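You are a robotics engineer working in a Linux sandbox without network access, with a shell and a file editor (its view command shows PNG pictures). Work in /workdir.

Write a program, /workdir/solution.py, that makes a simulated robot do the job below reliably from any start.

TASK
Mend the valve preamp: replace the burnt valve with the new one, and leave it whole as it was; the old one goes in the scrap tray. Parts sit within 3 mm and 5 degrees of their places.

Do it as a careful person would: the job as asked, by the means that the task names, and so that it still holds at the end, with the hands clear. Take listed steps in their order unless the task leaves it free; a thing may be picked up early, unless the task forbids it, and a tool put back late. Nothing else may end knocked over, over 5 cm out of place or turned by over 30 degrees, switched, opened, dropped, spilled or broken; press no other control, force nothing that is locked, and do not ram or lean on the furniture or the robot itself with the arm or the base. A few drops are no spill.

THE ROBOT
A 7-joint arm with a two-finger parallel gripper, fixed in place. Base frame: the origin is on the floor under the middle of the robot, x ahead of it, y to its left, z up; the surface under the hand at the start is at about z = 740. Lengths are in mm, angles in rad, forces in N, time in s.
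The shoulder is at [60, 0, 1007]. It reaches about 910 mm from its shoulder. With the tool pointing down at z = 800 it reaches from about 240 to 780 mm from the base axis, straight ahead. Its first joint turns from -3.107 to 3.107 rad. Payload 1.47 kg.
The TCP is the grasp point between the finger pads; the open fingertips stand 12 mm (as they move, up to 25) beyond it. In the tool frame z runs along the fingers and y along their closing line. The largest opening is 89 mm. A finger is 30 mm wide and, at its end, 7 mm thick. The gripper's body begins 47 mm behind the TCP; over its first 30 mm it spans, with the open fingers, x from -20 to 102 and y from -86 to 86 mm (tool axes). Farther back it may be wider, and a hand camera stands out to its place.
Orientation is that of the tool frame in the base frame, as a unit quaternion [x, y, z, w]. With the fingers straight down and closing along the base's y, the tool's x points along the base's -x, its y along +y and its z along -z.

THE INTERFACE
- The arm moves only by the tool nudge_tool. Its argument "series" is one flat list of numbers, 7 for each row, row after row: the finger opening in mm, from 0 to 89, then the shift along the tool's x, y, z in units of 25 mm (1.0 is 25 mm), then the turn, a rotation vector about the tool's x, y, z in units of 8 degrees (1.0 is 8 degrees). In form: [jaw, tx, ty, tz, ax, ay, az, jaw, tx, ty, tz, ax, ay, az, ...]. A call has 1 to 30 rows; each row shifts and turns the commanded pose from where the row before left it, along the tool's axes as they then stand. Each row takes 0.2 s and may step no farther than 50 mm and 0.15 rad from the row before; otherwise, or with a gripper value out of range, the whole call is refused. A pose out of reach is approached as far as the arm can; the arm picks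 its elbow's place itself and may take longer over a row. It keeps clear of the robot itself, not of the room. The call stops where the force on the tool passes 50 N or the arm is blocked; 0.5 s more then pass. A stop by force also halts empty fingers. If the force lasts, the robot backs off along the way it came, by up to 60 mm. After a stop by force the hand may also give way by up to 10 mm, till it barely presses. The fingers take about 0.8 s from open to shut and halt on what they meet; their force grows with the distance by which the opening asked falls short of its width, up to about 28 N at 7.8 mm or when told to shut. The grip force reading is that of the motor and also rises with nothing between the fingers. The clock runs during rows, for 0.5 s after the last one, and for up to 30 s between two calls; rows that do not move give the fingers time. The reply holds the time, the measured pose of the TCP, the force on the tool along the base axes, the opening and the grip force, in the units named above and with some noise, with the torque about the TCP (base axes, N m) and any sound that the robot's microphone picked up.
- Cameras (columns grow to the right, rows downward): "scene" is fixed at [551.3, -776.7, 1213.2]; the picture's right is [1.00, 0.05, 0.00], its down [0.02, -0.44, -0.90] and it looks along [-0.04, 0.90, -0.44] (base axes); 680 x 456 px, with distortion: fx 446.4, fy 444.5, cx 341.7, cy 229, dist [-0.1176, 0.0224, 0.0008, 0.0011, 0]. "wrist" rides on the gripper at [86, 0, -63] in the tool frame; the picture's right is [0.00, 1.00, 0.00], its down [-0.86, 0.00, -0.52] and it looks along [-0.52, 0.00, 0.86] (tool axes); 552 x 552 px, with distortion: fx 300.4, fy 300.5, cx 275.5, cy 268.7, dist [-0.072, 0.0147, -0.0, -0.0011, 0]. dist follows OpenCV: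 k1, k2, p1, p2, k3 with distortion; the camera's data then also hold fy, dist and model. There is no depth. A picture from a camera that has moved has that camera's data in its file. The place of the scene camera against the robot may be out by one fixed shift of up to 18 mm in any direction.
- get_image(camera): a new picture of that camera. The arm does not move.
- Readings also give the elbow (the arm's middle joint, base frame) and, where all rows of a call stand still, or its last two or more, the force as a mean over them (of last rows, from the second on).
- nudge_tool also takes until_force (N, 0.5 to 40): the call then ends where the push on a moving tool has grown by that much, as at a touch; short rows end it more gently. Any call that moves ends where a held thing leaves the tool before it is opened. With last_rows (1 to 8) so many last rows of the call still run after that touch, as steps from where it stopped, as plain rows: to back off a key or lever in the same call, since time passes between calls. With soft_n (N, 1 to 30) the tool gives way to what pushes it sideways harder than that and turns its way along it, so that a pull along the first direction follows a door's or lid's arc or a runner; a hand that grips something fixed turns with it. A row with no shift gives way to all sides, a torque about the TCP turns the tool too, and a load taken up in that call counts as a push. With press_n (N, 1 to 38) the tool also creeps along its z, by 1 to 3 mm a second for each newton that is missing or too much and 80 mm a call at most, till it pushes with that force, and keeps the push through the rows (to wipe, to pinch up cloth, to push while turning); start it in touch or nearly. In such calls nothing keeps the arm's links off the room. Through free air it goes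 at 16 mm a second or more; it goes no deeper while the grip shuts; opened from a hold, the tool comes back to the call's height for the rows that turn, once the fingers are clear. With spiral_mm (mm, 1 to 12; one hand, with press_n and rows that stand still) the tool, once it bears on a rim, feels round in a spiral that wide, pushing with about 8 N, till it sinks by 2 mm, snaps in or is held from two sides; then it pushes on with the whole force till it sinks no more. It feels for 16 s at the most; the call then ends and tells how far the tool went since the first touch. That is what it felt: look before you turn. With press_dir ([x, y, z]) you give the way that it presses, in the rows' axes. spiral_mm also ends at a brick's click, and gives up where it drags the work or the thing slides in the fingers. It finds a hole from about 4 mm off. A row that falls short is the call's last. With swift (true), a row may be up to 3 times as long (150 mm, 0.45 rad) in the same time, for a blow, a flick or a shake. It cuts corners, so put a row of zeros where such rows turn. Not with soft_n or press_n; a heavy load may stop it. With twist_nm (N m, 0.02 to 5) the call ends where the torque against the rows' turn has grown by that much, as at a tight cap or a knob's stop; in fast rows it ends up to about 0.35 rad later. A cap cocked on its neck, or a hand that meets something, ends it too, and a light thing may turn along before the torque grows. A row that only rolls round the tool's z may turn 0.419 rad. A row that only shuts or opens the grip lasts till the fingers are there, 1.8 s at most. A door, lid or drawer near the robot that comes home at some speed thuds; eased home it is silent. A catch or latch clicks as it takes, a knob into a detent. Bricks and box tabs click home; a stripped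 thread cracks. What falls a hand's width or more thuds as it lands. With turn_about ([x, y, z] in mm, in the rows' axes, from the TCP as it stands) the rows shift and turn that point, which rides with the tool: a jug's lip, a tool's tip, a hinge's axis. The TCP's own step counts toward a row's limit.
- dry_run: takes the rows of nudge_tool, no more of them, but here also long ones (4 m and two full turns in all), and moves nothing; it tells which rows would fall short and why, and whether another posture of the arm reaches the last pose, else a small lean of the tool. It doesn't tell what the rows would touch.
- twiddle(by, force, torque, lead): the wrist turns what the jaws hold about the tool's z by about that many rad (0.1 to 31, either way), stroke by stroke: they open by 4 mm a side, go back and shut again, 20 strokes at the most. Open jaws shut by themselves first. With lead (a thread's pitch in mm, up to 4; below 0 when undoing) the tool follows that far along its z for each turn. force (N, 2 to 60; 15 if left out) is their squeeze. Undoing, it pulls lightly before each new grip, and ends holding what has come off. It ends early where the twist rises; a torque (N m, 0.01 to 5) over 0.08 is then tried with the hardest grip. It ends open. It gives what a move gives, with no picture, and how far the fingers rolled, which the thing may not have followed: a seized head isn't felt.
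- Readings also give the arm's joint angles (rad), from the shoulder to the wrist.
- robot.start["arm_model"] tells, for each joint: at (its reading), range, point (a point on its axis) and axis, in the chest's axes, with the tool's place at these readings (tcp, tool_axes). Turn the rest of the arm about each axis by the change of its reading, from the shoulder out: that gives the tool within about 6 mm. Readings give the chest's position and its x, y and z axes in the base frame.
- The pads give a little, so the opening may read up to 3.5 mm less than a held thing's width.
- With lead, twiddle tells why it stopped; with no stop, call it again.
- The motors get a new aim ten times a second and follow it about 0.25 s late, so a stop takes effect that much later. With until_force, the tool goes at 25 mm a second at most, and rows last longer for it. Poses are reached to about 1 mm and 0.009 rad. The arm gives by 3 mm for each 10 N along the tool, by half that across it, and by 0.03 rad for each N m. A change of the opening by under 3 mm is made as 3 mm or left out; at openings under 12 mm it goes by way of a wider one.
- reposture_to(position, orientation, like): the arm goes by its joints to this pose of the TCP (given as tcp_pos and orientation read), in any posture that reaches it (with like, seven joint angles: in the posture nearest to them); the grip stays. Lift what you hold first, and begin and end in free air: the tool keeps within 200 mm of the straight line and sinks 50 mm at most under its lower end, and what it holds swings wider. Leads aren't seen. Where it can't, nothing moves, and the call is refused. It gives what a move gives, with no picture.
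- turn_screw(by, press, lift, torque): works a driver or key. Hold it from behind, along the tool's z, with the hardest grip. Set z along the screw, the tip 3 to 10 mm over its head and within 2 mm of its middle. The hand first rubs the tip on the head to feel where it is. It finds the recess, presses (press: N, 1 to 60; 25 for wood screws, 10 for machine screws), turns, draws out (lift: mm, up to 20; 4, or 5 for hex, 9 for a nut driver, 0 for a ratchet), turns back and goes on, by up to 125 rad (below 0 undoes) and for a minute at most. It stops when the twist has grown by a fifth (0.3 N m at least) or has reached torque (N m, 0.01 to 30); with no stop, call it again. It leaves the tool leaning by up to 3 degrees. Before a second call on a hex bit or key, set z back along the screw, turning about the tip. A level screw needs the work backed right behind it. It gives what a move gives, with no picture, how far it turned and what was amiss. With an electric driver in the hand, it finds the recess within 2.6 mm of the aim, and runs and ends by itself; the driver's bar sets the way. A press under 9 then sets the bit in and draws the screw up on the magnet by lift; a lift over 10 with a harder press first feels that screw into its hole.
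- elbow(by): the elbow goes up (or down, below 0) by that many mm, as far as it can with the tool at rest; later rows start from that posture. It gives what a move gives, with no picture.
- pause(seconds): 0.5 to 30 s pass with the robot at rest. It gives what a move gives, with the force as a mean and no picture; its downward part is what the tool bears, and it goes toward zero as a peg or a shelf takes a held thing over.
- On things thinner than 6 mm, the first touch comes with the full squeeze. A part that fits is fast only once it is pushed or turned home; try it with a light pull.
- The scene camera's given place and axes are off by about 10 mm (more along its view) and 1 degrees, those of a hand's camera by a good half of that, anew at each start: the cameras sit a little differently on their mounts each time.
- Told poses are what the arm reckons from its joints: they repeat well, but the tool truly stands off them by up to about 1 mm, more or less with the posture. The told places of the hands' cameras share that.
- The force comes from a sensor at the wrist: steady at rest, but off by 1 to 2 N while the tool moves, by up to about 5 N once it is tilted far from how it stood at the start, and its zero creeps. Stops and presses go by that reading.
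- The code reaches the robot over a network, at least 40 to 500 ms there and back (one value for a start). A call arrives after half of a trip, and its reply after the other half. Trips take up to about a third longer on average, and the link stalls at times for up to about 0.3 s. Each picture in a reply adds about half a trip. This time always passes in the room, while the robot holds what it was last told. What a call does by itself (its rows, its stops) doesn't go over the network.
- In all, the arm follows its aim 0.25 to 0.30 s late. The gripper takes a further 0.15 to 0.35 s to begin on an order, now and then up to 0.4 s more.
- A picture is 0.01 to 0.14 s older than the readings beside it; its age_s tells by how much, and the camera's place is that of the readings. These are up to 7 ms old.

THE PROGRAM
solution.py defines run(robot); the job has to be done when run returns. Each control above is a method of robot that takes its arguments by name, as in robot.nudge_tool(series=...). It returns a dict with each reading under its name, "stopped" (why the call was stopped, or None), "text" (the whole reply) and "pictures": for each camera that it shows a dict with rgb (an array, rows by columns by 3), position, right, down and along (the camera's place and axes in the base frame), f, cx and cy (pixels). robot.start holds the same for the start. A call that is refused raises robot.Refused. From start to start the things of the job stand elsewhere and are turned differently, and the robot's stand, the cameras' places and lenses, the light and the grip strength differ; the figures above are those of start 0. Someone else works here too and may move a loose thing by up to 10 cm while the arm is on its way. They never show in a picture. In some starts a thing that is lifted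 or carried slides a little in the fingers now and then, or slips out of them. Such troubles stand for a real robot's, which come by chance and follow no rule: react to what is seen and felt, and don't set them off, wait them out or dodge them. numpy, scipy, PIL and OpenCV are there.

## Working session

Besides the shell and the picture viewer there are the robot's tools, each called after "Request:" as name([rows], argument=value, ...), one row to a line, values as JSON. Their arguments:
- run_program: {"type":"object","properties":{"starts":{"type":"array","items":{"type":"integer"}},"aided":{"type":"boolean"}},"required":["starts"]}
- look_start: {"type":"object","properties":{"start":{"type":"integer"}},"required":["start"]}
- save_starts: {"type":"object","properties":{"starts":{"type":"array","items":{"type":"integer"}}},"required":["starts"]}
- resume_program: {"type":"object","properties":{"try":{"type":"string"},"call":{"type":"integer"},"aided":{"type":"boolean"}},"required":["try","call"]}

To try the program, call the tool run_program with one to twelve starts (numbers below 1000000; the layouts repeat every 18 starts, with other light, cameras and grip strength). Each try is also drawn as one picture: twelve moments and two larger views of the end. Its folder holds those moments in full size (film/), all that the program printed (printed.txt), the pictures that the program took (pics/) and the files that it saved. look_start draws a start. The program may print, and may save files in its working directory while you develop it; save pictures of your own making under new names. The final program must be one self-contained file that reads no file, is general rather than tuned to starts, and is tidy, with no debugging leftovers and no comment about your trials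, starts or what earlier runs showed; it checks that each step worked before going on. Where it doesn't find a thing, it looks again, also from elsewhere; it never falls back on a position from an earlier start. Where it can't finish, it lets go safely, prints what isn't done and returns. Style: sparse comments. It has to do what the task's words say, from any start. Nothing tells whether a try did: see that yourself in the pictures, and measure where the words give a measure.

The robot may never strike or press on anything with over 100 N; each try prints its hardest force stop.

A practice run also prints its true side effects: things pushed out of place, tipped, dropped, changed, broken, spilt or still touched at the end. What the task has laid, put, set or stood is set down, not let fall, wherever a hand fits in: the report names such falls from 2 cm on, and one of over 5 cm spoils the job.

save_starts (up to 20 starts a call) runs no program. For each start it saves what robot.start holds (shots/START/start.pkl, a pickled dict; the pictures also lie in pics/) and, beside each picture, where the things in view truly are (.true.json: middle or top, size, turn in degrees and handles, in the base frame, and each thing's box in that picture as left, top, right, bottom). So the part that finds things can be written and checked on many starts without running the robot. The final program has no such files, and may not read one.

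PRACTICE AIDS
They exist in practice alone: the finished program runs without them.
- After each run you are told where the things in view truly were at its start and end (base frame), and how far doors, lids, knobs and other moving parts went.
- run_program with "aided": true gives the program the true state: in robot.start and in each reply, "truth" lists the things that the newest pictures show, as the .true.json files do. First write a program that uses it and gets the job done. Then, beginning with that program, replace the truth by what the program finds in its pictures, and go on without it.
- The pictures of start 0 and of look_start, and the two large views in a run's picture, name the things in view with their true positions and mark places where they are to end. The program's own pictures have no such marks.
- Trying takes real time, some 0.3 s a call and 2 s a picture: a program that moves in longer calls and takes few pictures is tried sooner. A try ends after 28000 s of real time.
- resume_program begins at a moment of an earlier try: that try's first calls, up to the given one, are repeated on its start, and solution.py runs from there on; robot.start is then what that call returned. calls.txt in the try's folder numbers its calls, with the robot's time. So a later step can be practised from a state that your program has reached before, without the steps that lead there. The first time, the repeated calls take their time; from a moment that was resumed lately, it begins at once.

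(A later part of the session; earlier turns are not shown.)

```bash
cd /workdir; ls dev runs | head -120; wc -l dev/p*.py; cat dev/build.sh; cat dev/p9_dev.py
```

```text
dev:
_core.py
base0.py
build.sh
core.py
data.py
final.py
handpic.py
inhand.pkl
lay.py
layouts.pkl
mont.py
moved.py
old_p6.txt
p0_head.py
p1_kin.py
p2_geo.py
p3_view.py
p4_fit.py
p4b_find.py
p5_arm.py
p6_job.py
p9_dev.py
res.pkl
res2.pkl
rl.py
sim.py
stand.pkl
sum.sh
survey_run.py
t1.py
t10.py
t11.py
t12.py
t13.py
t14.py
t15.py
t15b.py
t16.py
t17.py
t18.py
t19.py
t2.py
t20.py
t21.py
t22.py
t23.py
t24.py
t25.py
t26.py
t27.py
t28.py
t29.py
t3.py
t30.py
t31.py
t4.py
t5.py
t6.py
t7.py
t8.py
t9.py

runs:
002_start0
003_start0
004_start0
005_start0
006_start0
007_start0
008_start0
009_start0
010_start0
011_start0
011_start1
012_start2
012_start3
012_start4
012_start5
012_start6
012_start7
012_start8
012_start9
013_start10
013_start11
013_start12
013_start13
013_start14
013_start15
013_start16
013_start17
014_start0
015_start0
016_start0
017_start1
017_start2
017_start3
017_start4
017_start5
017_start6
018_start1
018_start10
018_start11
018_start12
018_start13
018_start14
018_start15
018_start16
018_start17
018_start7
018_start8
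018_start9
019_start19
019_start20
019_start23
019_start24
019_start25
019_start28
019_start29
019_start30
   90 dev/p0_head.py
   59 dev/p1_kin.py
  115 dev/p2_geo.py
   65 dev/p3_view.py
  200 dev/p4_fit.py
  191 dev/p4b_find.py
  182 dev/p5_arm.py
  644 dev/p6_job.py
   71 dev/p9_dev.py
 1617 total
#!/bin/bash
cd /workdir/dev
python3 - "$@" <<'P'
import sys
parts=['p0_head','p1_kin','p2_geo','p3_view','p4_fit','p4b_find','p5_arm','p6_job']
src='\n\n\n'.join(open(p+'.py').read().strip('\n') for p in parts)+'\n'
open('final.py','w').write(src)
open('/workdir/solution.py','w').write(src+(open('p9_dev.py').read() if 'final' not in sys.argv else ''))
P
python3 -m pyflakes final.py 2>/dev/null || python3 -m py_compile /workdir/solution.py


# ---- development wrapper
import pickle, time, traceback
np.set_printoptions(precision=1, suppress=True, linewidth=220)
import builtins
_OUT = open('log.txt', 'w')
def print(*a, **k):
    t = ' '.join(str(x) for x in a); _OUT.write(t + '\n'); _OUT.flush()
    if t.startswith(('END', 'Not done', 'Done', 'Traceback')): builtins.print(t[-900:])
LOG = []; TRUTH = {}; _run = run; STATE = {}
TN = {'cage':'guard cage','can':'shield can','old valve':'burnt valve','new valve':'new valve','holder':'valve holder','tray':'scrap tray'}
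def brief(T): return '%s yaw %.1f tilt %.1f' % (T[:3,3], np.degrees(heading(T[:3,0])), np.degrees(np.arccos(np.clip(T[2,2],-1,1))))
class Spy:
    def __init__(s, robot): s.r = robot; s.n = 0
    def __getattr__(s, k):
        f = getattr(s.r, k)
        if not callable(f) or k == 'Refused': return f
        def call(**kw):
            o = f(**kw); s.n += 1
            for t in o.get('truth') or []: TRUTH[t['name']] = t
            job = STATE.get('job')
            if k == 'get_image' and job:
                a = job.arm
                LOG.append(dict(n=s.n, pic=o['pictures'][kw['camera']], camera=kw['camera'], tool=a.tool, width=a.width, truth=o.get('truth'), mount=a.mount.copy(), things={k: v.copy() for k, v in job.things.items()},
                                held=a.held, in_hand=a.in_hand, at=dict(job.at), fast=set(job.fast), wood=job.wood, stack=[f.name for f in traceback.extract_stack()[-12:]]))
                print('      [%d] picture #%d' % (s.n, len(LOG) - 1))
            elif o.get('stopped') or o.get('heard'):
                print('      [%d] %s %s F %s w %s heard %s | %s' % (s.n, k, np.array(o['tcp_pos']), np.array(o['force']), o['width'], o.get('heard'), (o['stopped'] or '').replace('the force on the tool changed by as much as was asked','touch')[:50]))
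            return o
        return call
def watch(cls, name, after=None):
    f = getattr(cls, name)
    def g(self, *a, **k):
        head = '%s(%s)' % (name, ','.join(x for x in a if isinstance(x, str)))
        if after is None: print('== %s t=%.0f call %d' % (head, STATE['job'].arm.reply['time'], STATE['spy'].n))
        STATE['mark'] = len(STATE.setdefault('shares', [])); t0 = time.process_time(); before = dict(STATE['job'].things); ih = STATE['job'].arm.in_hand
        try: r = f(self, *a, **k)
        except Trouble as e:
            print('   !! %s: %s' % (head, e)); raise
        if after: print('   %s %s [%.1fs]' % (head, after(self, a, r, before, ih), time.process_time() - t0))
        return r
    setattr(cls, name, g)
_fit = fit
def fit(*a, **k):
    r = _fit(*a, **k); STATE.setdefault('shares', []).append(r[1]); return r
_sa = stripe_angle
def stripe_angle(*a):
    r = _sa(*a); print('   stripe %.1f contrast %.2f' % (np.degrees(r[0]), r[1])); return r
def tdesc(n):
    t = TRUTH.get(TN.get(n)); return '' if not t else ' | truth %s yaw %s tilt %s' % (t.get('centre') or t.get('top'), t.get('yaw'), t.get('tilt'))
def ihd(s, a, r, b, ih):
    n = s.arm.held; d = inverse(ih) @ s.arm.in_hand; T = s.arm.tool @ s.arm.in_hand
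    return 'share %.2f (first %.2f) moved %s rot %s middle %s%s' % (r, STATE['shares'][STATE['mark']], d[:3,3], np.degrees(turn_of(d[:3,:3])), carry(T, {'cage':61,'can':43}.get(n,26)*UP), tdesc(n))
for n in ('find_preamp','find_the_rest','park','scrap','stand_up','lay_handy','put_in','push_home','locate','relocate','hunt','pick','lower','recover','final_check','find_fallen'):
    if hasattr(Job, n): watch(Job, n)
watch(Job, 'calibrate', lambda s,a,r,b,ih: 'share %.2f mount %s %s preamp %s%s' % (STATE['shares'][-1], s.arm.mount[:3], np.degrees(s.arm.mount[3:]), brief(s.things['preamp']), tdesc('cage')))
watch(Job, 'search', lambda s,a,r,b,ih: ' | '.join('%.2f %.2f %s %.0f' % (x[0], x[1], x[2][:2,3], np.degrees(heading(x[2][:3,0]))) for x in r[:2]) + tdesc(a[0]))
watch(Job, 'confirm', lambda s,a,r,b,ih: '%s share %.2f moved %s %.1f' % (r, STATE['shares'][-1], (s.things[a[0]] - b[a[0]])[:3,3], np.degrees(turn_of(s.things[a[0]][:3,:3] @ b[a[0]][:3,:3].T)[2])))
watch(Job, 'follow', ihd)
watch(Job, 'plan', lambda s,a,r,b,ih: 'tilt %.0f spin %.0f target %s' % (np.degrees(np.arctan2(-r[0][2,0], -r[0][2,2])), np.degrees(heading(np.cross(UP, r[0][:3,1]))), brief(r[1])))
watch(Job, 'release', lambda s,a,r,b,ih: ' '.join('%s %s' % (n, brief(T)) for n, T in s.things.items() if n not in b))
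_init = Job.__init__
def init(self, robot): _init(self, robot); STATE['job'] = self
Job.__init__ = init
def run(robot):
    STATE['spy'] = Spy(robot)
    try: _run(STATE['spy'])
    except Exception: print('Traceback ' + traceback.format_exc()[-500:])
    finally:
        pickle.dump(LOG, open('log.pkl', 'wb')); print('END t=%.0f calls %d pics %d cpu %.0f' % (STATE['job'].arm.reply['time'], STATE['spy'].n, len(LOG), time.process_time()))
```

```bash
cd /workdir; cat dev/p6_job.py
```

```text
# ---------------------------------------------------------------- grasps

SPINS = rad(np.arange(0, 360, 15))
OPENING = {"cage": 50.0, "can": 62.0, "old valve": 46.0, "new valve": 46.0}
# Tilts of the hand from a thing's axis, with their costs. Held aslant, it can both lie and stand.
STEEP = [(0, 0), (12, 0.7), (24, 1.3), (36, 2), (46, 2.6), (-12, 2.5)]
ASLANT = [(45, 0), (35, 0.8), (52, 0.5), (62, 1), (72, 1.6)]
ACROSS = [(90, 0), (-90, 0), (70, 0.2), (-70, 0.2), (110, 0.5), (-110, 0.5), (50, 0.3), (130, 0.8)]
MOST_STEPS, MOST_TROUBLES = 50, 14
# Heights over its seat at which a part may catch on the way down.
CATCHES = {"cage": (92, 6), "can": (81, 35, 15), "old valve": (14,), "new valve": (14,)}


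def hold(name, tilt, spin, depth=15.0, slide=0.0):
    """Tool pose in a thing's frame, tilted from its axis, with a corner of the pads that deep past the axis."""
    R = ry(tilt) @ rx(np.pi)
    side, steep = (1 if tilt >= 0 else -1), abs(tilt) <= np.pi / 2
    corner = R @ [-15 * side * (1 if steep else -1), 0, 24.5]
    rise = max(30 * np.sin(abs(tilt)), 0 if name == "cage" else 9) if steep else 5
    along = {"cage": 104.5, "can": 42}.get(name, 22) + rise + slide
    return pose(rotation=rz(spin)) @ pose([-side * depth, 0, along] - corner, R)


def standing_holds(name, tilts, depth=15.0):
    return [(hold(name, rad(tilt), spin, depth), cost) for tilt, cost in tilts for spin in SPINS]


def lying_holds(name, tilts, rolls=(0, 12, -12), slides=(0,)):
    return [(hold(name, rad(tilt), rad(roll) + np.pi * (tilt < 0), 12.5 - 0.33 * abs(roll), slide),
             cost + abs(roll) / 12 + abs(slide) / 12) for tilt, cost in tilts for roll in rolls for slide in slides]


def laid(ground, grasp, roll=0.0):
    """Pose of a valve that lies at a place with the hand above it."""
    return ground @ LYING @ pose(rotation=rz(roll - heading(-grasp[:3, 2])))


def centred(in_hand, name):
    """The pads bring a round thing's axis into the plane between them."""
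    middle = carry(in_hand, (HEIGHT[name] - 22) * UP) * [1, 0, 1]
    axis = in_hand[:3, 2]
    R = turn(np.cross(axis, unit(axis * [1, 0, 1]))) @ in_hand[:3, :3]
    return pose(middle - (HEIGHT[name] - 22) * R[:, 2], R)


# ---------------------------------------------------------------- keeping track of things

class Watcher:
    """Knows where the things are, and looks for them when it does not."""

    def __init__(self, robot):
        self.arm = Arm(robot)
        self.things = self.arm.things
        self.at = {"cage": "preamp", "can": "preamp", "old valve": "preamp", "new valve": "table"}
        self.fast = {"cage", "can", "old valve"}
        self.stripe_known = False
        self.wood = 0.0
        self.table = None

    def bearing(self, place):
        return heading(place - self.arm.kin.shoulder)

    def seat(self, name):
        return shifted(self.things["preamp"], SEAT[name] * UP)

    def middle(self, name):
        return carry(self.things[name], (HEIGHT[name] / 2 - 8 * ("valve" in name)) * UP)

    def upright(self, name):
        return name in self.things and self.things[name][2, 2] > 0.8

    def move_with(self, name, T):
        """Note a thing's new place, and that of what rests on it."""
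        motion = T @ inverse(self.things[name])
        for other in self.things:
            if other == name or self.at.get(other) == name:
                self.things[other] = motion @ self.things[other]

    def scenery(self, name):
        """What may hide a thing, the load of the hand included."""
        things = without(self.things, name)
        if self.arm.held not in (None, name):
            things[self.arm.held] = self.arm.tool @ self.arm.in_hand
        return things

    def floor_at(self, place):
        """What bears a thing at a place, and the height of its top."""
        for name, top in FLOORS.items():
            if SOLIDS[name][0].distance(carry(inverse(self.things[name]), [*place[:2], TABLE + 2])) < 0:
                return name, TABLE + top
        return "table", TABLE

    def look_down(self, azimuth, reach):
        target = [*(self.arm.kin.shoulder + reach * rz(azimuth)[:, 0])[:2], TABLE]
        return self.arm.look(target, 470, (90, 78), azimuth + np.pi, 0.3)

    def look_over(self, azimuths):
        return [self.look_down(a, 600 if k % 2 else 510) for k, a in enumerate(azimuths) if abs(a) < 2]

    def look_round(self, place, distance, things):
        views = [self.arm.look(place, distance, (80, 68, 56), things=things)]
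        first = heading(views[0].camera[:3, 2])
        for offset in (2.1, -2.1):
            with suppress(NoWay):
                views.append(self.arm.look(place, distance, (62, 74, 50), first + offset, 1.0, things, 1.0))
        return views

    def survey(self, offset):
        """Find all the things, the table's edges and the true place of the hand camera."""
        arm, front = self.arm, np.array([300.0, 0.0])
        self.things.clear()
        scene = arm.picture("scene")
        (_, guess), = candidates("preamp", [scene], wood_pink([scene]), {}, front, 750, count=1)
        views = self.look_over(offset + (self.bearing(guess[:3, 3]) + np.linspace(-1.35, 1.35, 7) if not offset
                                         else np.linspace(-1.8, 1.8, 9)))
        self.wood = wood_pink(views)
        for _, P in candidates("preamp", views, self.wood, {}, front, 700):
            if candidates("cage", views, self.wood, {}, P[:2, 3], 25, TABLE + SEAT["cage"])[0][0] > 0.7:
                break
        else:
            raise Trouble("the preamp is not in sight")
        self.things["preamp"] = P
        self.things.update({name: self.seat(name) for name in self.fast})
        near_views = self.calibrate(views, offset)
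        for name, least in (("leaflet", 0.35), ("tray", 0.7), ("holder", 0.75)):
            self.things[name] = self.find_fixture(name, least, views)
        self.table = table_map(views + near_views, self.wood, self.things)
        self.hunt("new valve", views)

    def calibrate(self, far_views, offset):
        arm, P = self.arm, self.things["preamp"]
        views = []
        for spin in (2.1, 0, -2.1):
            arm.travel(pose(P[:3, 3] + 240 * UP, rz(self.bearing(P[:3, 3]) + np.pi + spin + offset) @ DOWN))
            views.append(arm.picture())
        share, arm.mount, P = agree(far_views + views, self.wood, P)
        self.move_with("preamp", P)
        if share < 0.7:
            raise Trouble("the views of the preamp do not agree")
        return views

    def search(self, name, views, centre, radius):
        """The likeliest place on the table for a thing: the score of its colours, the share of its outline, its pose."""
        hiding = without(self.scenery(name), *(other for other, where in self.at.items() if where == name))
        found = []
        for score, T in candidates(name, views, self.wood, hiding, centre, radius):
            motion, share = fit({name: T}, views, self.scenery(name), T, FLAT)
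            found.append((score, share, motion @ T))
        return max(found, key=lambda f: f[0] ** 2 * (0.3 + f[1]))

    def find_fixture(self, name, least, views):
        centre = self.things["preamp"][:3, 3]
        for offset in (None, 0.3, -0.3, 0.9, -0.9):
            if offset:
                views.append(self.look_down(self.bearing(centre) + offset, 720))
            score, share, T = self.search(name, views, centre[:2], 750)
            if score > 0.55 and share > least:
                return T
        raise Trouble(f"the {name} is not in sight")

    def relocate(self, name):
        """Look for the preamp, the holder or the tray near where it was."""
        was = self.things[name]
        others = without(self.things, name, *(other for other, where in self.at.items() if where == name))
        azimuth, sector = None, np.pi
        for extra in (0, 60, 120):
            view = self.arm.look(was[:3, 3] + FLOORS[name] * UP, (380 if name == "preamp" else 290) + extra,
                                 azimuth=azimuth, sector=sector, things=others)
            score, share, T = self.search(name, [view], was[:2, 3], 130 + extra)
            if score > 0.55 and share > 0.55:
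                self.move_with(name, turned_like(T, was, LOOKS[name][1]))
                return
            azimuth, sector = heading(view.camera[:3, 2]) + np.pi, 2.0
        raise Trouble(f"the {name} is not in sight")

    def likely_rests(self, name, views, centre, radius):
        """Poses in which the colours of the views let a loose thing rest."""
        starts = [self.seat(name)] + [shifted(self.things["holder"], FLOORS["holder"] * UP)] * ("valve" in name)
        for where in ("table", "preamp", "tray"):
            hiding = without(self.scenery(name), where)
            if where == "preamp":
                hiding["fittings"] = self.things[where]
            if where == "table" or np.linalg.norm(self.things[where][:2, 3] - centre) < radius + 150:
                for look, rest in RESTS[name]:
                    found = candidates(look, views, self.wood, hiding, centre, radius, TABLE + FLOORS.get(where, 0), 6)
                    starts += [ground @ pose(rotation=rz(spin)) @ rest for _, ground in found for spin in (0, np.pi)
                               if self.floor_at(ground[:3, 3])[0] == where]
        return starts

    def all_rests(self, name, centre):
        """Resting poses on a grid."""
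        line = np.arange(-98, 99, 14)
        places = [centre + step for step in product(line, line) if np.hypot(*step) < 100]
        return [pose([*place, self.floor_at(place)[1]], rz(spin)) @ rest for place in places for _, rest in RESTS[name]
                for spin in (SPINS[::2] if rest[2, 2] < 0.5 else SPINS[:6:2] if name == "cage" else (0,))]

    def best_rest(self, name, views, starts):
        """The pose, from near one of the starts, whose outline the views show best."""
        around = self.scenery(name)
        skin = np.vstack([solid.skin(15) for solid in SOLIDS[name]])

        def match(T, views, reaches):
            frame = pose(carry(T, HEIGHT[name] / 2 * UP))
            motion, share = fit({name: T}, views, around, frame, [8, 8, 2.5, 0.04, 0.04, 0.15], reaches)
            hidden = np.mean([view.shows(carry(motion @ T, skin), around).mean() for view in views]) < 0.3
            return share * (not hidden), motion @ T

        if len(starts) > 80:
            starts = [T for _, T in sorted((match(T, views[:1], (11, 6, 3)) for T in starts), key=lambda m: -m[0])[:80]]
        return max((match(T, views, (12, 9, 6, 4, 3, 2, 2)) for T in starts), key=lambda m: m[0])

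    def inspect(self, name, place, distance=240, thorough=False):
        """Look from three sides for a loose thing near a place. False if it is not there."""
        views = self.look_round([*place[:2], self.floor_at(place)[1] + 20], distance, without(self.things, name))
        share, T = self.best_rest(name, views, self.likely_rests(name, views, place[:2], 0.65 * distance))
        if share < 0.62 and thorough:
            share, T = self.best_rest(name, views, [T] + self.all_rests(name, place[:2]))
        if share < 0.55:
            return False
        if T[2, 2] > 0.8 and name in self.things:
            T = turned_like(T, self.things[name], 4 if name == "cage" else 360)
        self.things[name] = T
        self.at[name] = self.floor_at(self.middle(name))[0]
        return True

    def hunt(self, name, views=None):
        """Look all over the table for a loose thing."""
        centre = self.things["preamp"][:3, 3]
        for offset in (0, 0.22):
            views = views or self.look_over(self.bearing(centre) + offset + np.linspace(-1.35, 1.35, 7))
            found = [f for look, _ in RESTS[name] for f in candidates(look, views, self.wood, self.scenery(name), centre[:2], 750)]
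            tried = []
            for _, ground in sorted(found, key=lambda f: -f[0]):
                if len(tried) < 4 and all(apart(ground, T) > 80 for T in tried):
                    tried.append(ground)
                    with suppress(NoWay):
                        if self.inspect(name, ground[:3, 3]):
                            return
            views = None
        raise Trouble(f"the {name} is not in sight")

    def locate(self, name):
        """Look afresh for a thing and for what bears it."""
        if self.at[name] in self.things:
            self.relocate(self.at[name])
        if name not in self.fast:
            self.stripe_known = False
            if not self.inspect(name, self.middle(name), 240 if "valve" in name else 300, thorough=True):
                self.hunt(name)

    def confirm(self, name, view):
        """Refine the place of a thing in a near view. False if it is not there."""
        T = self.things[name]
        parts, frame = {name: T}, pose(self.middle(name)) if name in HEIGHT else T
        if name == "preamp":
            inside = [other for other, where in self.at.items() if where == "preamp"]
            parts.update({} if "cage" in inside else {"plate": T} if inside else {"plate": T, "socket": T})
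            parts.update({other: self.things[other] for other in ("cage", "can") if other in self.fast})
            if "cage" in parts:
                parts.pop("can", None)
        motion, share = fit(parts, [view], self.scenery(name), frame, [3, 3, 0.7, 0, 0, 0.04], (12, 8, 5, 3, 2.5, 2))
        if share < 0.45 or apart(motion @ frame, frame) > 8:
            return False
        self.move_with(name, motion @ T)
        return True

    def follow(self, view):
        """See how the load sits in the hand. It may have slid outward or, more seldom, tipped between the pads."""
        arm, name = self.arm, self.arm.held
        pads = view.tool @ pose([0, 0, 10])
        was = inverse(pads) @ view.tool @ arm.in_hand

        def match(x, z, tip, spin, play):
            start = pads @ pose([x, 0, z], ry(tip)) @ was @ pose(rotation=rz(spin))
            slack = [play, 0.6, play, 0.003, 0.008 * play ** 2, 0.04 if name == "cage" else 0.003]
            motion, share = fit({name: start}, [view], {}, pads, slack, (9, 6, 4, 3, 2, 2))
            x, _, z = (inverse(pads) @ motion @ start @ inverse(was))[:3, 3]
            doubt = 0.008 * (np.hypot(x, z) + max(0, abs(x) - z)) + 0.06 * (play - 1)
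            return share - doubt, share, motion @ start

        slides = [(x, z) for x in range(-12, 13, 4) for z in range(-4, 21, 4) if abs(x) <= z + 8 and np.hypot(x, z) < 21]
        spins = (0, 0.1, -0.1, 0.22, -0.22) if name == "cage" else (0,)
        best = match(0, 0, 0, 0, 1)
        for enough, starts in ((0.82, [(x, z, 0, spin, 1.7) for x, z in slides for spin in spins if abs(x) < 5 or not spin]),
                               (0.55, [(x, z, tip, 0, 3) for x, z in slides[::2] for tip in np.linspace(-0.6, 0.6, 10)])):
            if best[0] < enough:
                best = max([best] + [match(*start) for start in starts], key=lambda m: m[0])
        arm.in_hand = inverse(view.tool) @ best[2]
< truncated lines 289-330 >
...d.append((points[k], cost[k]))
            cost[np.linalg.norm(grid - grid[k], axis=2) < 60] = np.inf
        if not found:
            raise NoWay(f"there is no room for the {name}")
        return found

    def rate(self, poses, name, things, lift):
        """How awkward it is to work at each of these tool poses and to rise from there."""
        unique, back = np.unique(np.round(poses, 5) + 0.0, axis=0, return_inverse=True)
        q, cost = self.arm.kin.solve(unique)
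        for height in (0, 0.4 * lift, lift):
            ok = np.flatnonzero(np.isfinite(cost))
            if len(ok):
                q[ok], awkward = self.arm.kin.solve([shifted(T, height * UP) for T in unique[ok]], q[ok])
                fingers, rest = self.arm.clearance(q[ok], OPENING[name], things)
                cost[ok] += np.where((fingers < 1.5) | (rest < 7), np.inf,
                                     0.2 * awkward + ramp(rest, 30, 7) + 0.5 * ramp(fingers, 10, 2))
        return cost[back.ravel()]

    def lift_for(self, name, where):
        return CATCHES[name][0] + 28 if where in ("preamp", "holder") else 45

    def plan(self, name, holds, where, targets):
        """The best grasp and target. targets(grasp) lists poses of the thing with their costs."""
        arm = self.arm
        if arm.held == name:
            holds = [(inverse(arm.in_hand), 0.0)]
        else:
            costs = self.rate(np.array([self.things[name] @ G for G, _ in holds]), name, self.things,
                              self.lift_for(name, self.at[name]))
            holds = [(G, cost + extra) for (G, extra), cost in zip(holds, costs) if np.isfinite(cost)]
        options = [(G, T, cost + extra) for G, cost in holds for T, extra in targets(G)]
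        if options:
            costs = self.rate(np.array([T @ G for G, T, _ in options]), name, without(self.things, name),
                              self.lift_for(name, where)) + [cost for _, _, cost in options]
            if np.isfinite(costs.min()):
                return options[costs.argmin()][:2]
        raise NoWay(f"the hand cannot take the {name} to the {where}")

    def pick(self, name, grasp):
        arm, where = self.arm, self.at[name]
        arm.grip(OPENING[name])
        arm.travel(shifted(self.things[name] @ grasp, 40 * UP))
        mark = where if where in self.things else name
        if not self.confirm(mark, arm.picture()):
            was = self.things[name]
            self.locate(name)
            if np.abs(carry(was, 50 * np.eye(3)) - carry(self.things[name], 50 * np.eye(3))).max() > 5:
                raise Trouble(f"the {name} was not where it had been")
            arm.travel(shifted(self.things[name] @ grasp, 40 * UP))
        goal = self.things[name] @ grasp
        arm.settle(shifted(goal, 30 * UP), 1.0)
        arm.expect(arm.line(goal, 6, until_force=8))
        arm.settle(goal, 0.7)
        arm.grip(0)
        if abs(arm.width - WIDTH[name]) > 4:
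            raise Trouble(f"the fingers did not close on the {name}")
        arm.held, arm.in_hand = name, centred(inverse(arm.tool) @ self.things.pop(name), name)
        self.at[name] = "hand"
        self.fast.discard(name)
        arm.expect(arm.line(shifted(arm.aim, 16 * UP), 2.5))
        arm.expect(arm.line(shifted(arm.aim, (self.lift_for(name, where) - 16) * UP), 12))

    def hover(self, name, where, target):
        """Carry the load over its target and check both. Returns the target as seen from there."""
        arm, was = self.arm, self.things.get(where)
        above = shifted(target @ inverse(arm.in_hand), self.lift_for(name, where) * UP)
        arm.travel(above)
        view = arm.picture()
        self.follow(view)
        if was is None:
            return target
        if not self.confirm(where, view):
            self.relocate(where)
            if apart(was, self.things[where]) > 5:
                raise Trouble(f"the {where} was not where it had been")
            arm.travel(above)
        return self.things[where] @ inverse(was) @ target

    def lower(self, target, catches=(), force=5):
        """Lower the load by touch. Where it catches on a rim, look again and feel round for the way in."""
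        arm = self.arm
        offsets = [radius * rz(2 * np.pi * k / n)[:, 0] for radius, n in ((0, 1), (1.3, 6), (2.6, 12)) for k in range(n)]
        stages = [catch + 5 for catch in catches or (4,)] + [-7]
        tries = 0

        def goal(height):
            return shifted(target @ inverse(arm.in_hand), height * UP + offsets[tries])

        def above():
            return arm.tool[2, 3] - goal(0)[2, 3]

        arm.settle(goal(above()), 1.0)
        while True:
            height = next(h for h in stages if h < above() - 2 or h < 0)
            stopped = arm.line(shifted(arm.aim, (height - above()) * UP), 2 if height < 0 else 4, until_force=force)
            arm.check_load()
            if not stopped and height < 0:
                raise Trouble(f"nothing bears the {arm.held}")
            if not stopped:
                arm.settle(goal(height))
            elif above() < (4 if catches else 9):
                return
            elif catches and tries + 1 < len(offsets):
                arm.line(shifted(arm.aim, 4 * UP))
                was = arm.in_hand
                if tries % 3 == 0:
                    self.follow(arm.picture())
                corner = [[30, 0, 0], [0, 30, 0]]
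                slid = np.abs(carry(was, corner) - carry(arm.in_hand, corner)).max() > 1.5
                tries += 0 if slid and not tries else 1
                arm.settle(goal(above()))
            else:
                raise Trouble(f"the {arm.held} does not go down")

    def release(self, where, T):
        """Let go of the load, which now rests in a pose, and see that it stays."""
        arm, name = self.arm, self.arm.held
        self.things[name], self.at[name] = T, where
        self.stripe_known = False
        arm.held = None
        arm.grip(OPENING[name])
        arm.expect(arm.line(shifted(arm.aim, 60 * UP), 15))
        if not self.confirm(name, arm.picture()):
            self.locate(name)

    def transfer(self, name, holds, where, targets):
        grasp, target = self.plan(name, holds, where, targets)
        if self.arm.held != name:
            self.pick(name, grasp)
            _, target = self.plan(name, None, where, targets)
        target = self.hover(name, where, target)
        self.arm.sounds = ""
        self.lower(target, CATCHES[name] if where in ("preamp", "holder") else (), 7 if where == "preamp" else 4)
        self.release(where, target)


# ---------------------------------------------------------------- the job

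class Job(Handler):
    def park(self, name):
        """Stand the cage or the can on the table."""
        spots = self.spots(70 if name == "cage" else 45, name)
        R, standing = self.things["preamp"][:3, :3], self.upright(name)
        holds = standing_holds(name, STEEP[:3]) if standing else lying_holds(name, ASLANT[:4])
        spins = (0, 0.8, -0.8) if standing else wrap(SPINS[::2])
        self.transfer(name, holds, "table", lambda G: [
            (pose(place, rz(spin) @ R), cost + 0.3 * abs(spin)) for place, cost in spots for spin in spins])

    def scrap(self, name):
        holds = standing_holds(name, ASLANT, 11) if self.upright(name) else lying_holds(name, ASLANT + ACROSS)
        self.transfer(name, holds, "tray", lambda G: [
            (laid(self.things["tray"] @ pose(FLOORS["tray"] * UP, rz(spin)), G, roll), abs(np.sin(spin)) + 6 * abs(roll))
            for spin in SPINS for roll in (0, 0.17, -0.17)])

    def in_holder(self, spin):
        return pose(self.things["holder"][:3, 3] + FLOORS["holder"] * UP, rz(spin))

    def stand_up(self, name):
        """Stand the new valve in the holder, where the hand can take it from above."""
        outward = self.bearing(self.things["holder"][:3, 3])
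        stands = [(self.in_holder(spin), 0.8 * np.sin(spin - outward)) for spin in SPINS]
        holds = standing_holds(name, STEEP) if self.upright(name) else lying_holds(name, ASLANT)
        try:
            self.transfer(name, holds, "holder", lambda G: stands)
        except NoWay:
            holds = lying_holds(name, ASLANT, (0,))
            costs = self.rate([T @ G for G, _ in holds for T, _ in stands], name, without(self.things, name), 45)
            self.lay_handy(name, [(G, cost + extra) for (G, extra), cost in zip(holds, costs.reshape(len(holds), -1).min(1))])

    def lay_handy(self, name, later):
        """Lay a valve on the table where the hand can take it by one of the later holds."""
        grounds = [(pose(place, rz(spin)), cost) for place, cost in self.spots(55, name) for spin in SPINS[::3]]
        costs = self.rate([ground @ LYING @ G for ground, _ in grounds for G, _ in later], name, without(self.things, name), 45)
        costs = (costs.reshape(len(grounds), -1) + [cost for _, cost in later]).min(1) + [cost for _, cost in grounds]
        best = [k for k in np.argsort(costs)[:16] if np.isfinite(costs[k])]
        self.transfer(name, lying_holds(name, ACROSS, (0, 10, -10, 20, -20), (0, -20)), "table", lambda G: [
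            (laid(grounds[k][0], G, roll), costs[k] + abs(roll)) for k in best for roll in (0, heading(-G[:3, 2]))])

    def find_stripe(self, name):
        """Read the new valve's stripe. If it faces where the hand cannot look, turn the valve in the holder."""
        self.read_stripe()
        if not self.stripe_known:
            now = heading(self.things[name][:3, 0])
            self.transfer(name, standing_holds(name, STEEP), "holder", lambda G: [
                (self.in_holder(now + spin), 3 - spin) for spin in (0.7, 1.1, 1.5, 2, 2.5)])

    def put_in(self, name):
        self.transfer(name, standing_holds(name, STEEP), "preamp", lambda G: [(self.seat(name), 0)])

    def seated(self, name):
        """Whether a part stands on its seat, the right way round."""
        if self.at[name] != "preamp":
            return False
        off = inverse(self.seat(name)) @ self.things[name]
        return (np.hypot(*off[:2, 3]) < 4 and off[2, 3] < 4.5
                and abs(heading(off[:3, 0])) < rad(2.5 if "valve" in name else 8) and off[2, 2] > np.cos(rad(4)))

    def push_home(self, name):
        """Push on top of a seated part with the fingertips till it snaps in. If it does not, put it in anew."""
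        arm = self.arm
        opening = 20.0 if name == "can" else 0.0
        top = self.seat(name)[:3, 3] + (HEIGHT[name] + finger_length(opening)) * UP
        poses = np.array([pose(top, rz(spin) @ DOWN) for spin in SPINS])
        swing = [np.linalg.norm(turn_of(T[:3, :3].T @ arm.aim[:3, :3])) for T in poses]
        goal = poses[np.argmin(self.rate(poses, name, without(self.things, name), 40) + swing)]
        arm.travel(shifted(goal, 25 * UP))
        arm.grip(opening)
        arm.settle(shifted(goal, 8 * UP), 0.7)
        for force in (3, 22, 26, 30):
            if force > 3 and "snap" in arm.sounds:
                break
            arm.line(shifted(arm.aim, -22 * UP), 2 if force == 3 else 1, until_force=force)
        arm.line(shifted(arm.aim, 8 * UP), 3)
        arm.line(shifted(arm.aim, 35 * UP), 15)
        if "snap" in arm.sounds:
            self.fast.add(name)
            self.things[name] = self.seat(name)
        else:
            self.put_in(name)

    def next_step(self):
        """The step that is due, and the thing that it deals with."""
        at, new = self.at, "new valve"
        new_stands = self.upright(new) and at[new] in ("holder", "preamp")
        if at["old valve"] != "tray":
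            if not new_stands:
                return self.stand_up, new
            for name in ("cage", "can"):
                if at[name] != "table":
                    return self.park, name
            return self.scrap, "old valve"
        for name in (new, "can", "cage"):
            if name in self.fast:
                continue
            if name == new and not self.stripe_known:
                return (self.find_stripe if new_stands else self.stand_up), name
            if at[name] != "hand" and not self.upright(name):
                return self.park, name
            return (self.push_home if self.seated(name) else self.put_in), name
        return None, None

    def set_aside(self, name):
        """Put the load down in a safe place."""
        self.stripe_known = False
        if name == "new valve":
            self.stand_up(name)
        elif name == "old valve":
            self.lay_handy(name, lying_holds(name, ASLANT, (0,)))
        else:
            self.park(name)

    def recover(self, name, again):
        """Get the hand clear and take stock. A load that gives trouble again is put down, to be taken anew."""
        arm = self.arm
        if arm.held and arm.width < WIDTH[name] - 6:
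            self.things[name] = arm.tool @ arm.in_hand
            self.at[name] = self.floor_at(self.middle(name))[0]
            arm.held = None
        if not arm.held:
            arm.grip(OPENING[name])
        arm.line(shifted(arm.aim, 60 * UP), 10, until_force=15)
        if not arm.held:
            self.locate(name)
        elif again:
            self.set_aside(name)

    def work(self):
        for offset in (0, 0.2, -0.2):
            try:
                self.survey(offset)
                break
            except Trouble:
                self.arm.line(shifted(self.arm.aim, max(0, TABLE + 330 - self.arm.aim[2, 3]) * UP))
        else:
            raise Trouble("not all of the things were found")
        troubles, in_a_row, name = 0, 0, None
        for _ in range(MOST_STEPS):
            try:
                if in_a_row:
                    self.recover(name, in_a_row > 1)
                step, name = self.next_step()
                if step is None:
                    return
                step(name)
                in_a_row = 0
            except Trouble:
                troubles, in_a_row = troubles + 1, in_a_row + 1
                if troubles > MOST_TROUBLES:
                    raise
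        raise Trouble("too many steps were needed")

    def withdraw(self):
        """Leave the hand empty and clear of the work."""
        arm = self.arm
        if arm.held:
            with suppress(Trouble):
                self.set_aside(arm.held)
        if arm.held:
            arm.line(pose([*arm.aim[:2, 3], TABLE], arm.aim[:3, :3]), 4, until_force=4)
            arm.grip(OPENING[arm.held])
        arm.line(shifted(arm.aim, 80 * UP), 20, until_force=15)

    def undone(self):
        left = [] if self.at["old valve"] == "tray" else ["the burnt valve is not in the scrap tray"]
        return left + [f"the {name} is not in its place" for name in ("new valve", "can", "cage") if name not in self.fast]


def run(robot):
    job = Job(robot)
    try:
        job.work()
    except (Trouble, robot.Refused) as trouble:
        print(f"Not done: {'; '.join(job.undone())} ({trouble}).")
    job.withdraw()
```

```bash
cd /workdir; sed -n 286,333p dev/p6_job.py; cat dev/p0_head.py dev/p1_kin.py dev/p2_geo.py
```

```text
            if best[0] < enough:
                best = max([best] + [match(*start) for start in starts], key=lambda m: m[0])
        arm.in_hand = inverse(view.tool) @ best[2]
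        return best[1]

    def read_stripe(self):
        """Look at the standing new valve from several sides till its stripe is seen."""
        name = "new valve"
        for azimuth in (0, 1.2, -1.2, 2.4, -2.4):
            T = self.things[name]
            try:
                view = self.arm.look(T[:3, 3] + 22 * UP, 150, (48, 58, 38), heading(T[:3, 1]) + azimuth, 0.55,
                                     without(self.things, name), 1.5)
            except NoWay:
                continue
            if not (self.confirm(self.at[name], view) and self.confirm(name, view)):
                raise Trouble("the new valve is not where it was")
            angle, contrast = stripe_angle(view, self.things[name], self.scenery(name))
            if contrast > 0.45:
                self.things[name] = self.things[name] @ pose(rotation=rz(angle))
                self.stripe_known = True
                return


# ---------------------------------------------------------------- moving things

class Handler(Watcher):
    """Plans grasps, and takes things from place to place."""

    def spots(self, room, name, count=8):
        """Bare places on the table within easy reach, away from the things and from the ways to them."""
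        shoulder, P = self.arm.kin.shoulder, self.things["preamp"]
        points, inside = self.table
        grid = points[..., :2]
        clear = gap(points + 15 * UP, without(self.things, name), table=False)
        reach = np.linalg.norm(grid - shoulder[:2], axis=2)
        cost = (np.linalg.norm(grid - P[:2, 3], axis=2) / 300 + ramp(clear, room + 110, room) * 2
                + ramp(inside, room + 80, room - 10) * 1.5 + np.maximum(0, reach - 560) / 45 + ramp(reach, 380, 280) * 3)
        for place in (self.things["holder"][:2, 3], self.things["tray"][:2, 3]):
            cost += 2.5 * ramp(np.linalg.norm(place - grid - 90 * unit(place - shoulder[:2]), axis=2), 260, 120)
        cost[(inside < room - 10) | (clear < room + 10)] = np.inf
        found = []
        while len(found) < count and np.isfinite(cost.min()):
            k = np.unravel_index(cost.argmin(), cost.shape)
            found.append((points[k], cost[k]))
            cost[np.linalg.norm(grid - grid[k], axis=2) < 60] = np.inf
        if not found:
            raise NoWay(f"there is no room for the {name}")
"""Replace the burnt valve of the preamp. Lengths in mm, angles in rad, base frame."""
from contextlib import suppress
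from itertools import combinations, product

import cv2
import numpy as np
from scipy import ndimage, optimize
from scipy.spatial.transform import Rotation

TABLE = 740.0
UP = np.array([0.0, 0.0, 1.0])
DOWN = np.diag([-1.0, 1.0, -1.0])
rad = np.radians


class Trouble(Exception):
    """A step did not work out."""


class NoWay(Trouble):
    """The hand cannot get to where a step needs it."""


def unit(v):
    v = np.asarray(v, float)
    return v / np.linalg.norm(v, axis=-1, keepdims=True)


def turn(vector):
    return Rotation.from_rotvec(vector).as_matrix()


def turn_of(matrix):
    return Rotation.from_matrix(matrix).as_rotvec()


def rx(angle):
    return turn([angle, 0, 0])


def ry(angle):
    return turn([0, angle, 0])


def rz(angle):
    return turn([0, 0, angle])


def wrap(angle, period=2 * np.pi):
    return (angle + period / 2) % period - period / 2


def ramp(x, low, high):
    return np.clip((x - low) / (high - low), 0, 1)


def heading(v):
    return np.arctan2(v[1], v[0])


def pose(position=(0, 0, 0), rotation=None):
    T = np.eye(4)
    T[:3, 3] = position
    if rotation is not None:
        T[:3, :3] = rotation
    return T


def inverse(T):
    return pose(-T[:3, :3].T @ T[:3, 3], T[:3, :3].T)


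def carry(T, points):
    return np.asarray(points, float) @ T[:3, :3].T + T[:3, 3]


def shifted(T, by):
    return pose(T[:3, 3] + by, T[:3, :3])


def turned_like(T, other, symmetry):
    """Of the poses that look like T, the one that is turned least from the other."""
    spin, period = heading(other[:3, 0]) - heading(T[:3, 0]), 2 * np.pi / symmetry
    return T @ pose(rotation=rz(spin - wrap(spin, period)))


def apart(A, B):
    return np.linalg.norm(A[:3, 3] - B[:3, 3])


# ---------------------------------------------------------------- kinematics

class Kinematics:
    def __init__(self, start):
        model = start["arm_model"]
        chest = pose(start["chest position"], np.array(start["chest axes"]).T)
        self.at = np.array(model["at"])
        self.low, self.high = np.array(model["range"]).T
        self.points = carry(chest, model["point"])
        self.axes = unit(np.array(model["axis"]) @ chest[:3, :3].T)
        self.tool = chest @ pose(model["tcp"], turn(turn_of(np.array(model["tool_axes"]).T)))
        self.shoulder = self.points[1]

    def forward(self, q):
        """Tool poses, joint points and joint axes for rows of joint angles."""
        n = len(q)
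        R, t = np.tile(np.eye(3), (n, 1, 1)), np.zeros((n, 3))
        points, axes = np.empty((n, 7, 3)), np.empty((n, 7, 3))
        for j in range(7):
            points[:, j], axes[:, j] = R @ self.points[j] + t, R @ self.axes[j]
            R = R @ turn(np.outer(q[:, j] - self.at[j], self.axes[j]))
            t = points[:, j] - R @ self.points[j]
        T = np.tile(np.eye(4), (n, 1, 1))
        T[:, :3, :3], T[:, :3, 3] = R, t
        return T @ self.tool, points, axes

    def solve(self, targets, seeds=None):
        """Elbow-up postures for tool poses, and how awkward each is (inf: out of reach)."""
        targets = np.asarray(targets)
        n = len(targets)
        if seeds is None:
            wrist = targets[:, :3, 3] - 240 * targets[:, :3, 2] - self.shoulder
            q = np.tile([0.0, 0.1, 0.0, 1.7, 0.0, 1.3, 0.0], (n, 1))
            q[:, 0] = heading(wrist.T)
        else:
            q = np.array(np.broadcast_to(seeds, (n, 7)))
        for i in range(30):
            T, points, axes = self.forward(q)
            error = np.hstack([(targets[:, :3, 3] - T[:, :3, 3]) / 300,
                               turn_of(targets[:, :3, :3] @ T[:, :3, :3].transpose(0, 2, 1))])
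            if i == 0 and seeds is None:
                local = T[:, :3, :3].transpose(0, 2, 1) @ targets[:, :3, :3]
                q[:, 6] = np.arctan2(local[:, 1, 0] - local[:, 0, 1], local[:, 0, 0] + local[:, 1, 1])
                continue
            J = np.concatenate([np.cross(axes, T[:, None, :3, 3] - points) / 300, axes], 2)
            J[:, 2] = 0
            normal = J @ J.transpose(0, 2, 1) + np.eye(7) * 2e-3
            step = np.linalg.solve(normal, J @ error[..., None])[..., 0]
            q += step / np.maximum(1, np.abs(step).max(1, keepdims=True) / 0.5)
            q[:, :6] = np.clip(q[:, :6], self.low[:6], self.high[:6])
            q[:, 6] = wrap(q[:, 6])
        room = np.minimum(q - self.low, self.high - q).min(1)
        stretch = np.linalg.norm(points[:, 5] - self.shoulder, axis=1)
        cost = (np.maximum(0, 0.7 - room) * 3 + np.maximum(0, stretch - 640) / 40
                + np.maximum(0, 0.6 - np.abs(q[:, 5])) * 3 + np.maximum(0, np.abs(q[:, 4]) - 1.0))
        cost[(np.linalg.norm(error, axis=1) > 4e-3) | (room < 0.15)] = np.inf
        return q, cost


# ---------------------------------------------------------------- shapes

class Solid:
    """A box, or a cylinder along z, in the frame of the thing that it belongs to."""

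    def __init__(self, low, high, is_round=False):
        self.centre = (np.array(low, float) + high) / 2
        self.half = np.abs(np.array(high, float) - low) / 2
        self.is_round = is_round

    def distance(self, points):
        d = np.abs(points - self.centre)
        if self.is_round:
            d = np.stack([np.hypot(d[..., 0], d[..., 1]) - self.half[0], d[..., 2] - self.half[2]], -1)
        else:
            d = d - self.half
        return np.linalg.norm(np.maximum(d, 0), axis=-1) + np.minimum(d.max(-1), 0)

    def hides(self, eye, points, grow=0.0):
        """Which of the sight lines from the eye to the points run through the solid."""
        o, d, half = eye - self.centre, points - eye + 1e-9, self.half + grow
        a, b = (-half - o) / d, (half - o) / d
        enter, leave = np.minimum(a, b).max(1), np.maximum(a, b).min(1)
        if self.is_round:
            dd, od = (d[:, :2] ** 2).sum(1), d[:, :2] @ o[:2]
            root = np.sqrt(np.maximum(od ** 2 - dd * (o[:2] @ o[:2] - half[0] ** 2), 0))
            enter, leave = np.maximum(enter, (-od - root) / dd), np.minimum(leave, (-od + root) / dd)
        return np.maximum(enter, 0) < np.minimum(leave, 1)

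    def skin(self, spacing):
        """Points all over the surface."""
        lines = [np.linspace(-h, h, int(np.ceil(2 * h / spacing)) + 1) for h in self.half]
        if self.is_round:
            a = np.linspace(0, 2 * np.pi, max(8, int(6.3 * self.half[0] / spacing)), endpoint=False)
            ring = self.half[0] * np.c_[np.cos(a), np.sin(a), 0 * a]
            points = np.vstack([ring + z * UP for z in lines[2]] + [[self.half * UP, -self.half * UP]])
        else:
            points = np.stack(np.meshgrid(*lines), -1).reshape(-1, 3)
            points = points[(np.abs(points) > self.half - 1e-6).any(1)]
        return points + self.centre


def block(width, depth, z0, z1, x=0.0, y=0.0):
    return Solid([x - width / 2, y - depth / 2, z0], [x + width / 2, y + depth / 2, z1])


def drum(diameter, z0, z1, x=0.0, y=0.0):
    r = diameter / 2
    return Solid([x - r, y - r, z0], [x + r, y + r, z1], True)


# Origins: the preamp's on the table under the socket, with its front toward -y; a valve's under
# the middle of its base, with the stripe toward -y; the leaflet's at its lower edge.
VALVE = [drum(20, -13.5, 0), drum(32, 0, 20), drum(29, 20, 68)]
SOLIDS = {
    "preamp": [block(240, 150, 0, 53, 50, 12), block(60, 72, 53, 104, 121, 37), drum(28, 53, 90, 110, -30),
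               block(66, 66, 53, 60), drum(36, 60, 75)],
    "cage": [block(81, 81, 0, 100), drum(26, 100, 122)],
    "can": [drum(41, 0, 87)],
    "old valve": VALVE,
    "new valve": VALVE,
    "holder": [block(70, 70, 0, 22)],
    "tray": [block(140, 100, 0, 4), block(140, 4, 0, 25, 0, 48), block(140, 4, 0, 25, 0, -48),
             block(4, 100, 0, 25, 68), block(4, 100, 0, 25, -68)],
    "leaflet": [block(430, 200 - 20 * k, 45 * k, 45 * k + 45, 0, 100 + 10 * k) for k in range(6)],
}
SOLIDS["fittings"] = SOLIDS["preamp"][1:3]
# What hides other things (tops that bear them are left out), and what hides a thing's own edges.
COVER = {**SOLIDS, "cage": [block(81, 81, 97, 100), drum(26, 100, 122)], "holder": [block(70, 70, 0, 19)],
         "preamp": [block(240, 150, 0, 50, 50, 12), *SOLIDS["fittings"], drum(32, 60, 71)], "tray": SOLIDS["tray"][1:]}
OWN_COVER = {**SOLIDS, "cage": [block(79, 79, 0, 100), drum(25.5, 108.7, 120)],
             "old valve": VALVE[1:2], "new valve": VALVE[1:2], "leaflet": []}
SEAT = {"cage": 54.0, "can": 60.0, "old valve": 75.0, "new valve": 75.0}
HEIGHT = {"cage": 122.0, "can": 87.0, "old valve": 68.0, "new valve": 68.0}
WIDTH = {"cage": 26.0, "can": 41.0, "old valve": 29.0, "new valve": 29.0}
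FLOORS = {"preamp": 55.0, "holder": 23.0, "tray": 4.0}


def finger_length(opening):
    """How far the fingertips stand beyond the TCP."""
    return np.interp(opening, [0, 20, 30, 40, 50, 60, 70, 80, 89], [24.5, 24.8, 24.3, 23.3, 21.9, 20, 17.7, 14.9, 12])


def finger_solids(opening):
    tip, y = finger_length(opening), opening / 2
    parts = [(15, 7, 15, 0), (15, 17, 42, 15), (15, 25, 62, 42), (9, 52, 105, 68)]
    return [Solid([-x, side * y, tip - far], [x, side * (y + thick), tip - near])
            for side in (-1, 1) for x, thick, far, near in parts]


PALM = [Solid([-26, -57, -100], [35, 57, -47]), Solid([-39, -57, -195], [40, 57, -100]),
        Solid([-60, -22, -140], [-30, 22, -90]), Solid([76, -18, -115], [114, 18, -60]),
        Solid([40, -8, -150], [80, 8, -100]), drum(84, -305, -195)]
PALM_POINTS = np.vstack([s.skin(26) for s in PALM])


def gap(points, things, table=True):
    """Distance of each point from the table and the things."""
    d = points[..., 2] - TABLE + (0 if table else 1000)
    for name, T in things.items():
        local = carry(inverse(T), points)
        near = np.linalg.norm(local, axis=-1) < (520 if name in ("preamp", "leaflet") else 280)
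        for solid in SOLIDS[name]:
            d[near] = np.minimum(d[near], solid.distance(local[near]))
    return d


def spread(poses, points):
    return points @ poses[:, :3, :3].transpose(0, 2, 1) + poses[:, None, :3, 3]


def without(things, *names):
    return {name: T for name, T in things.items() if name not in names}
```

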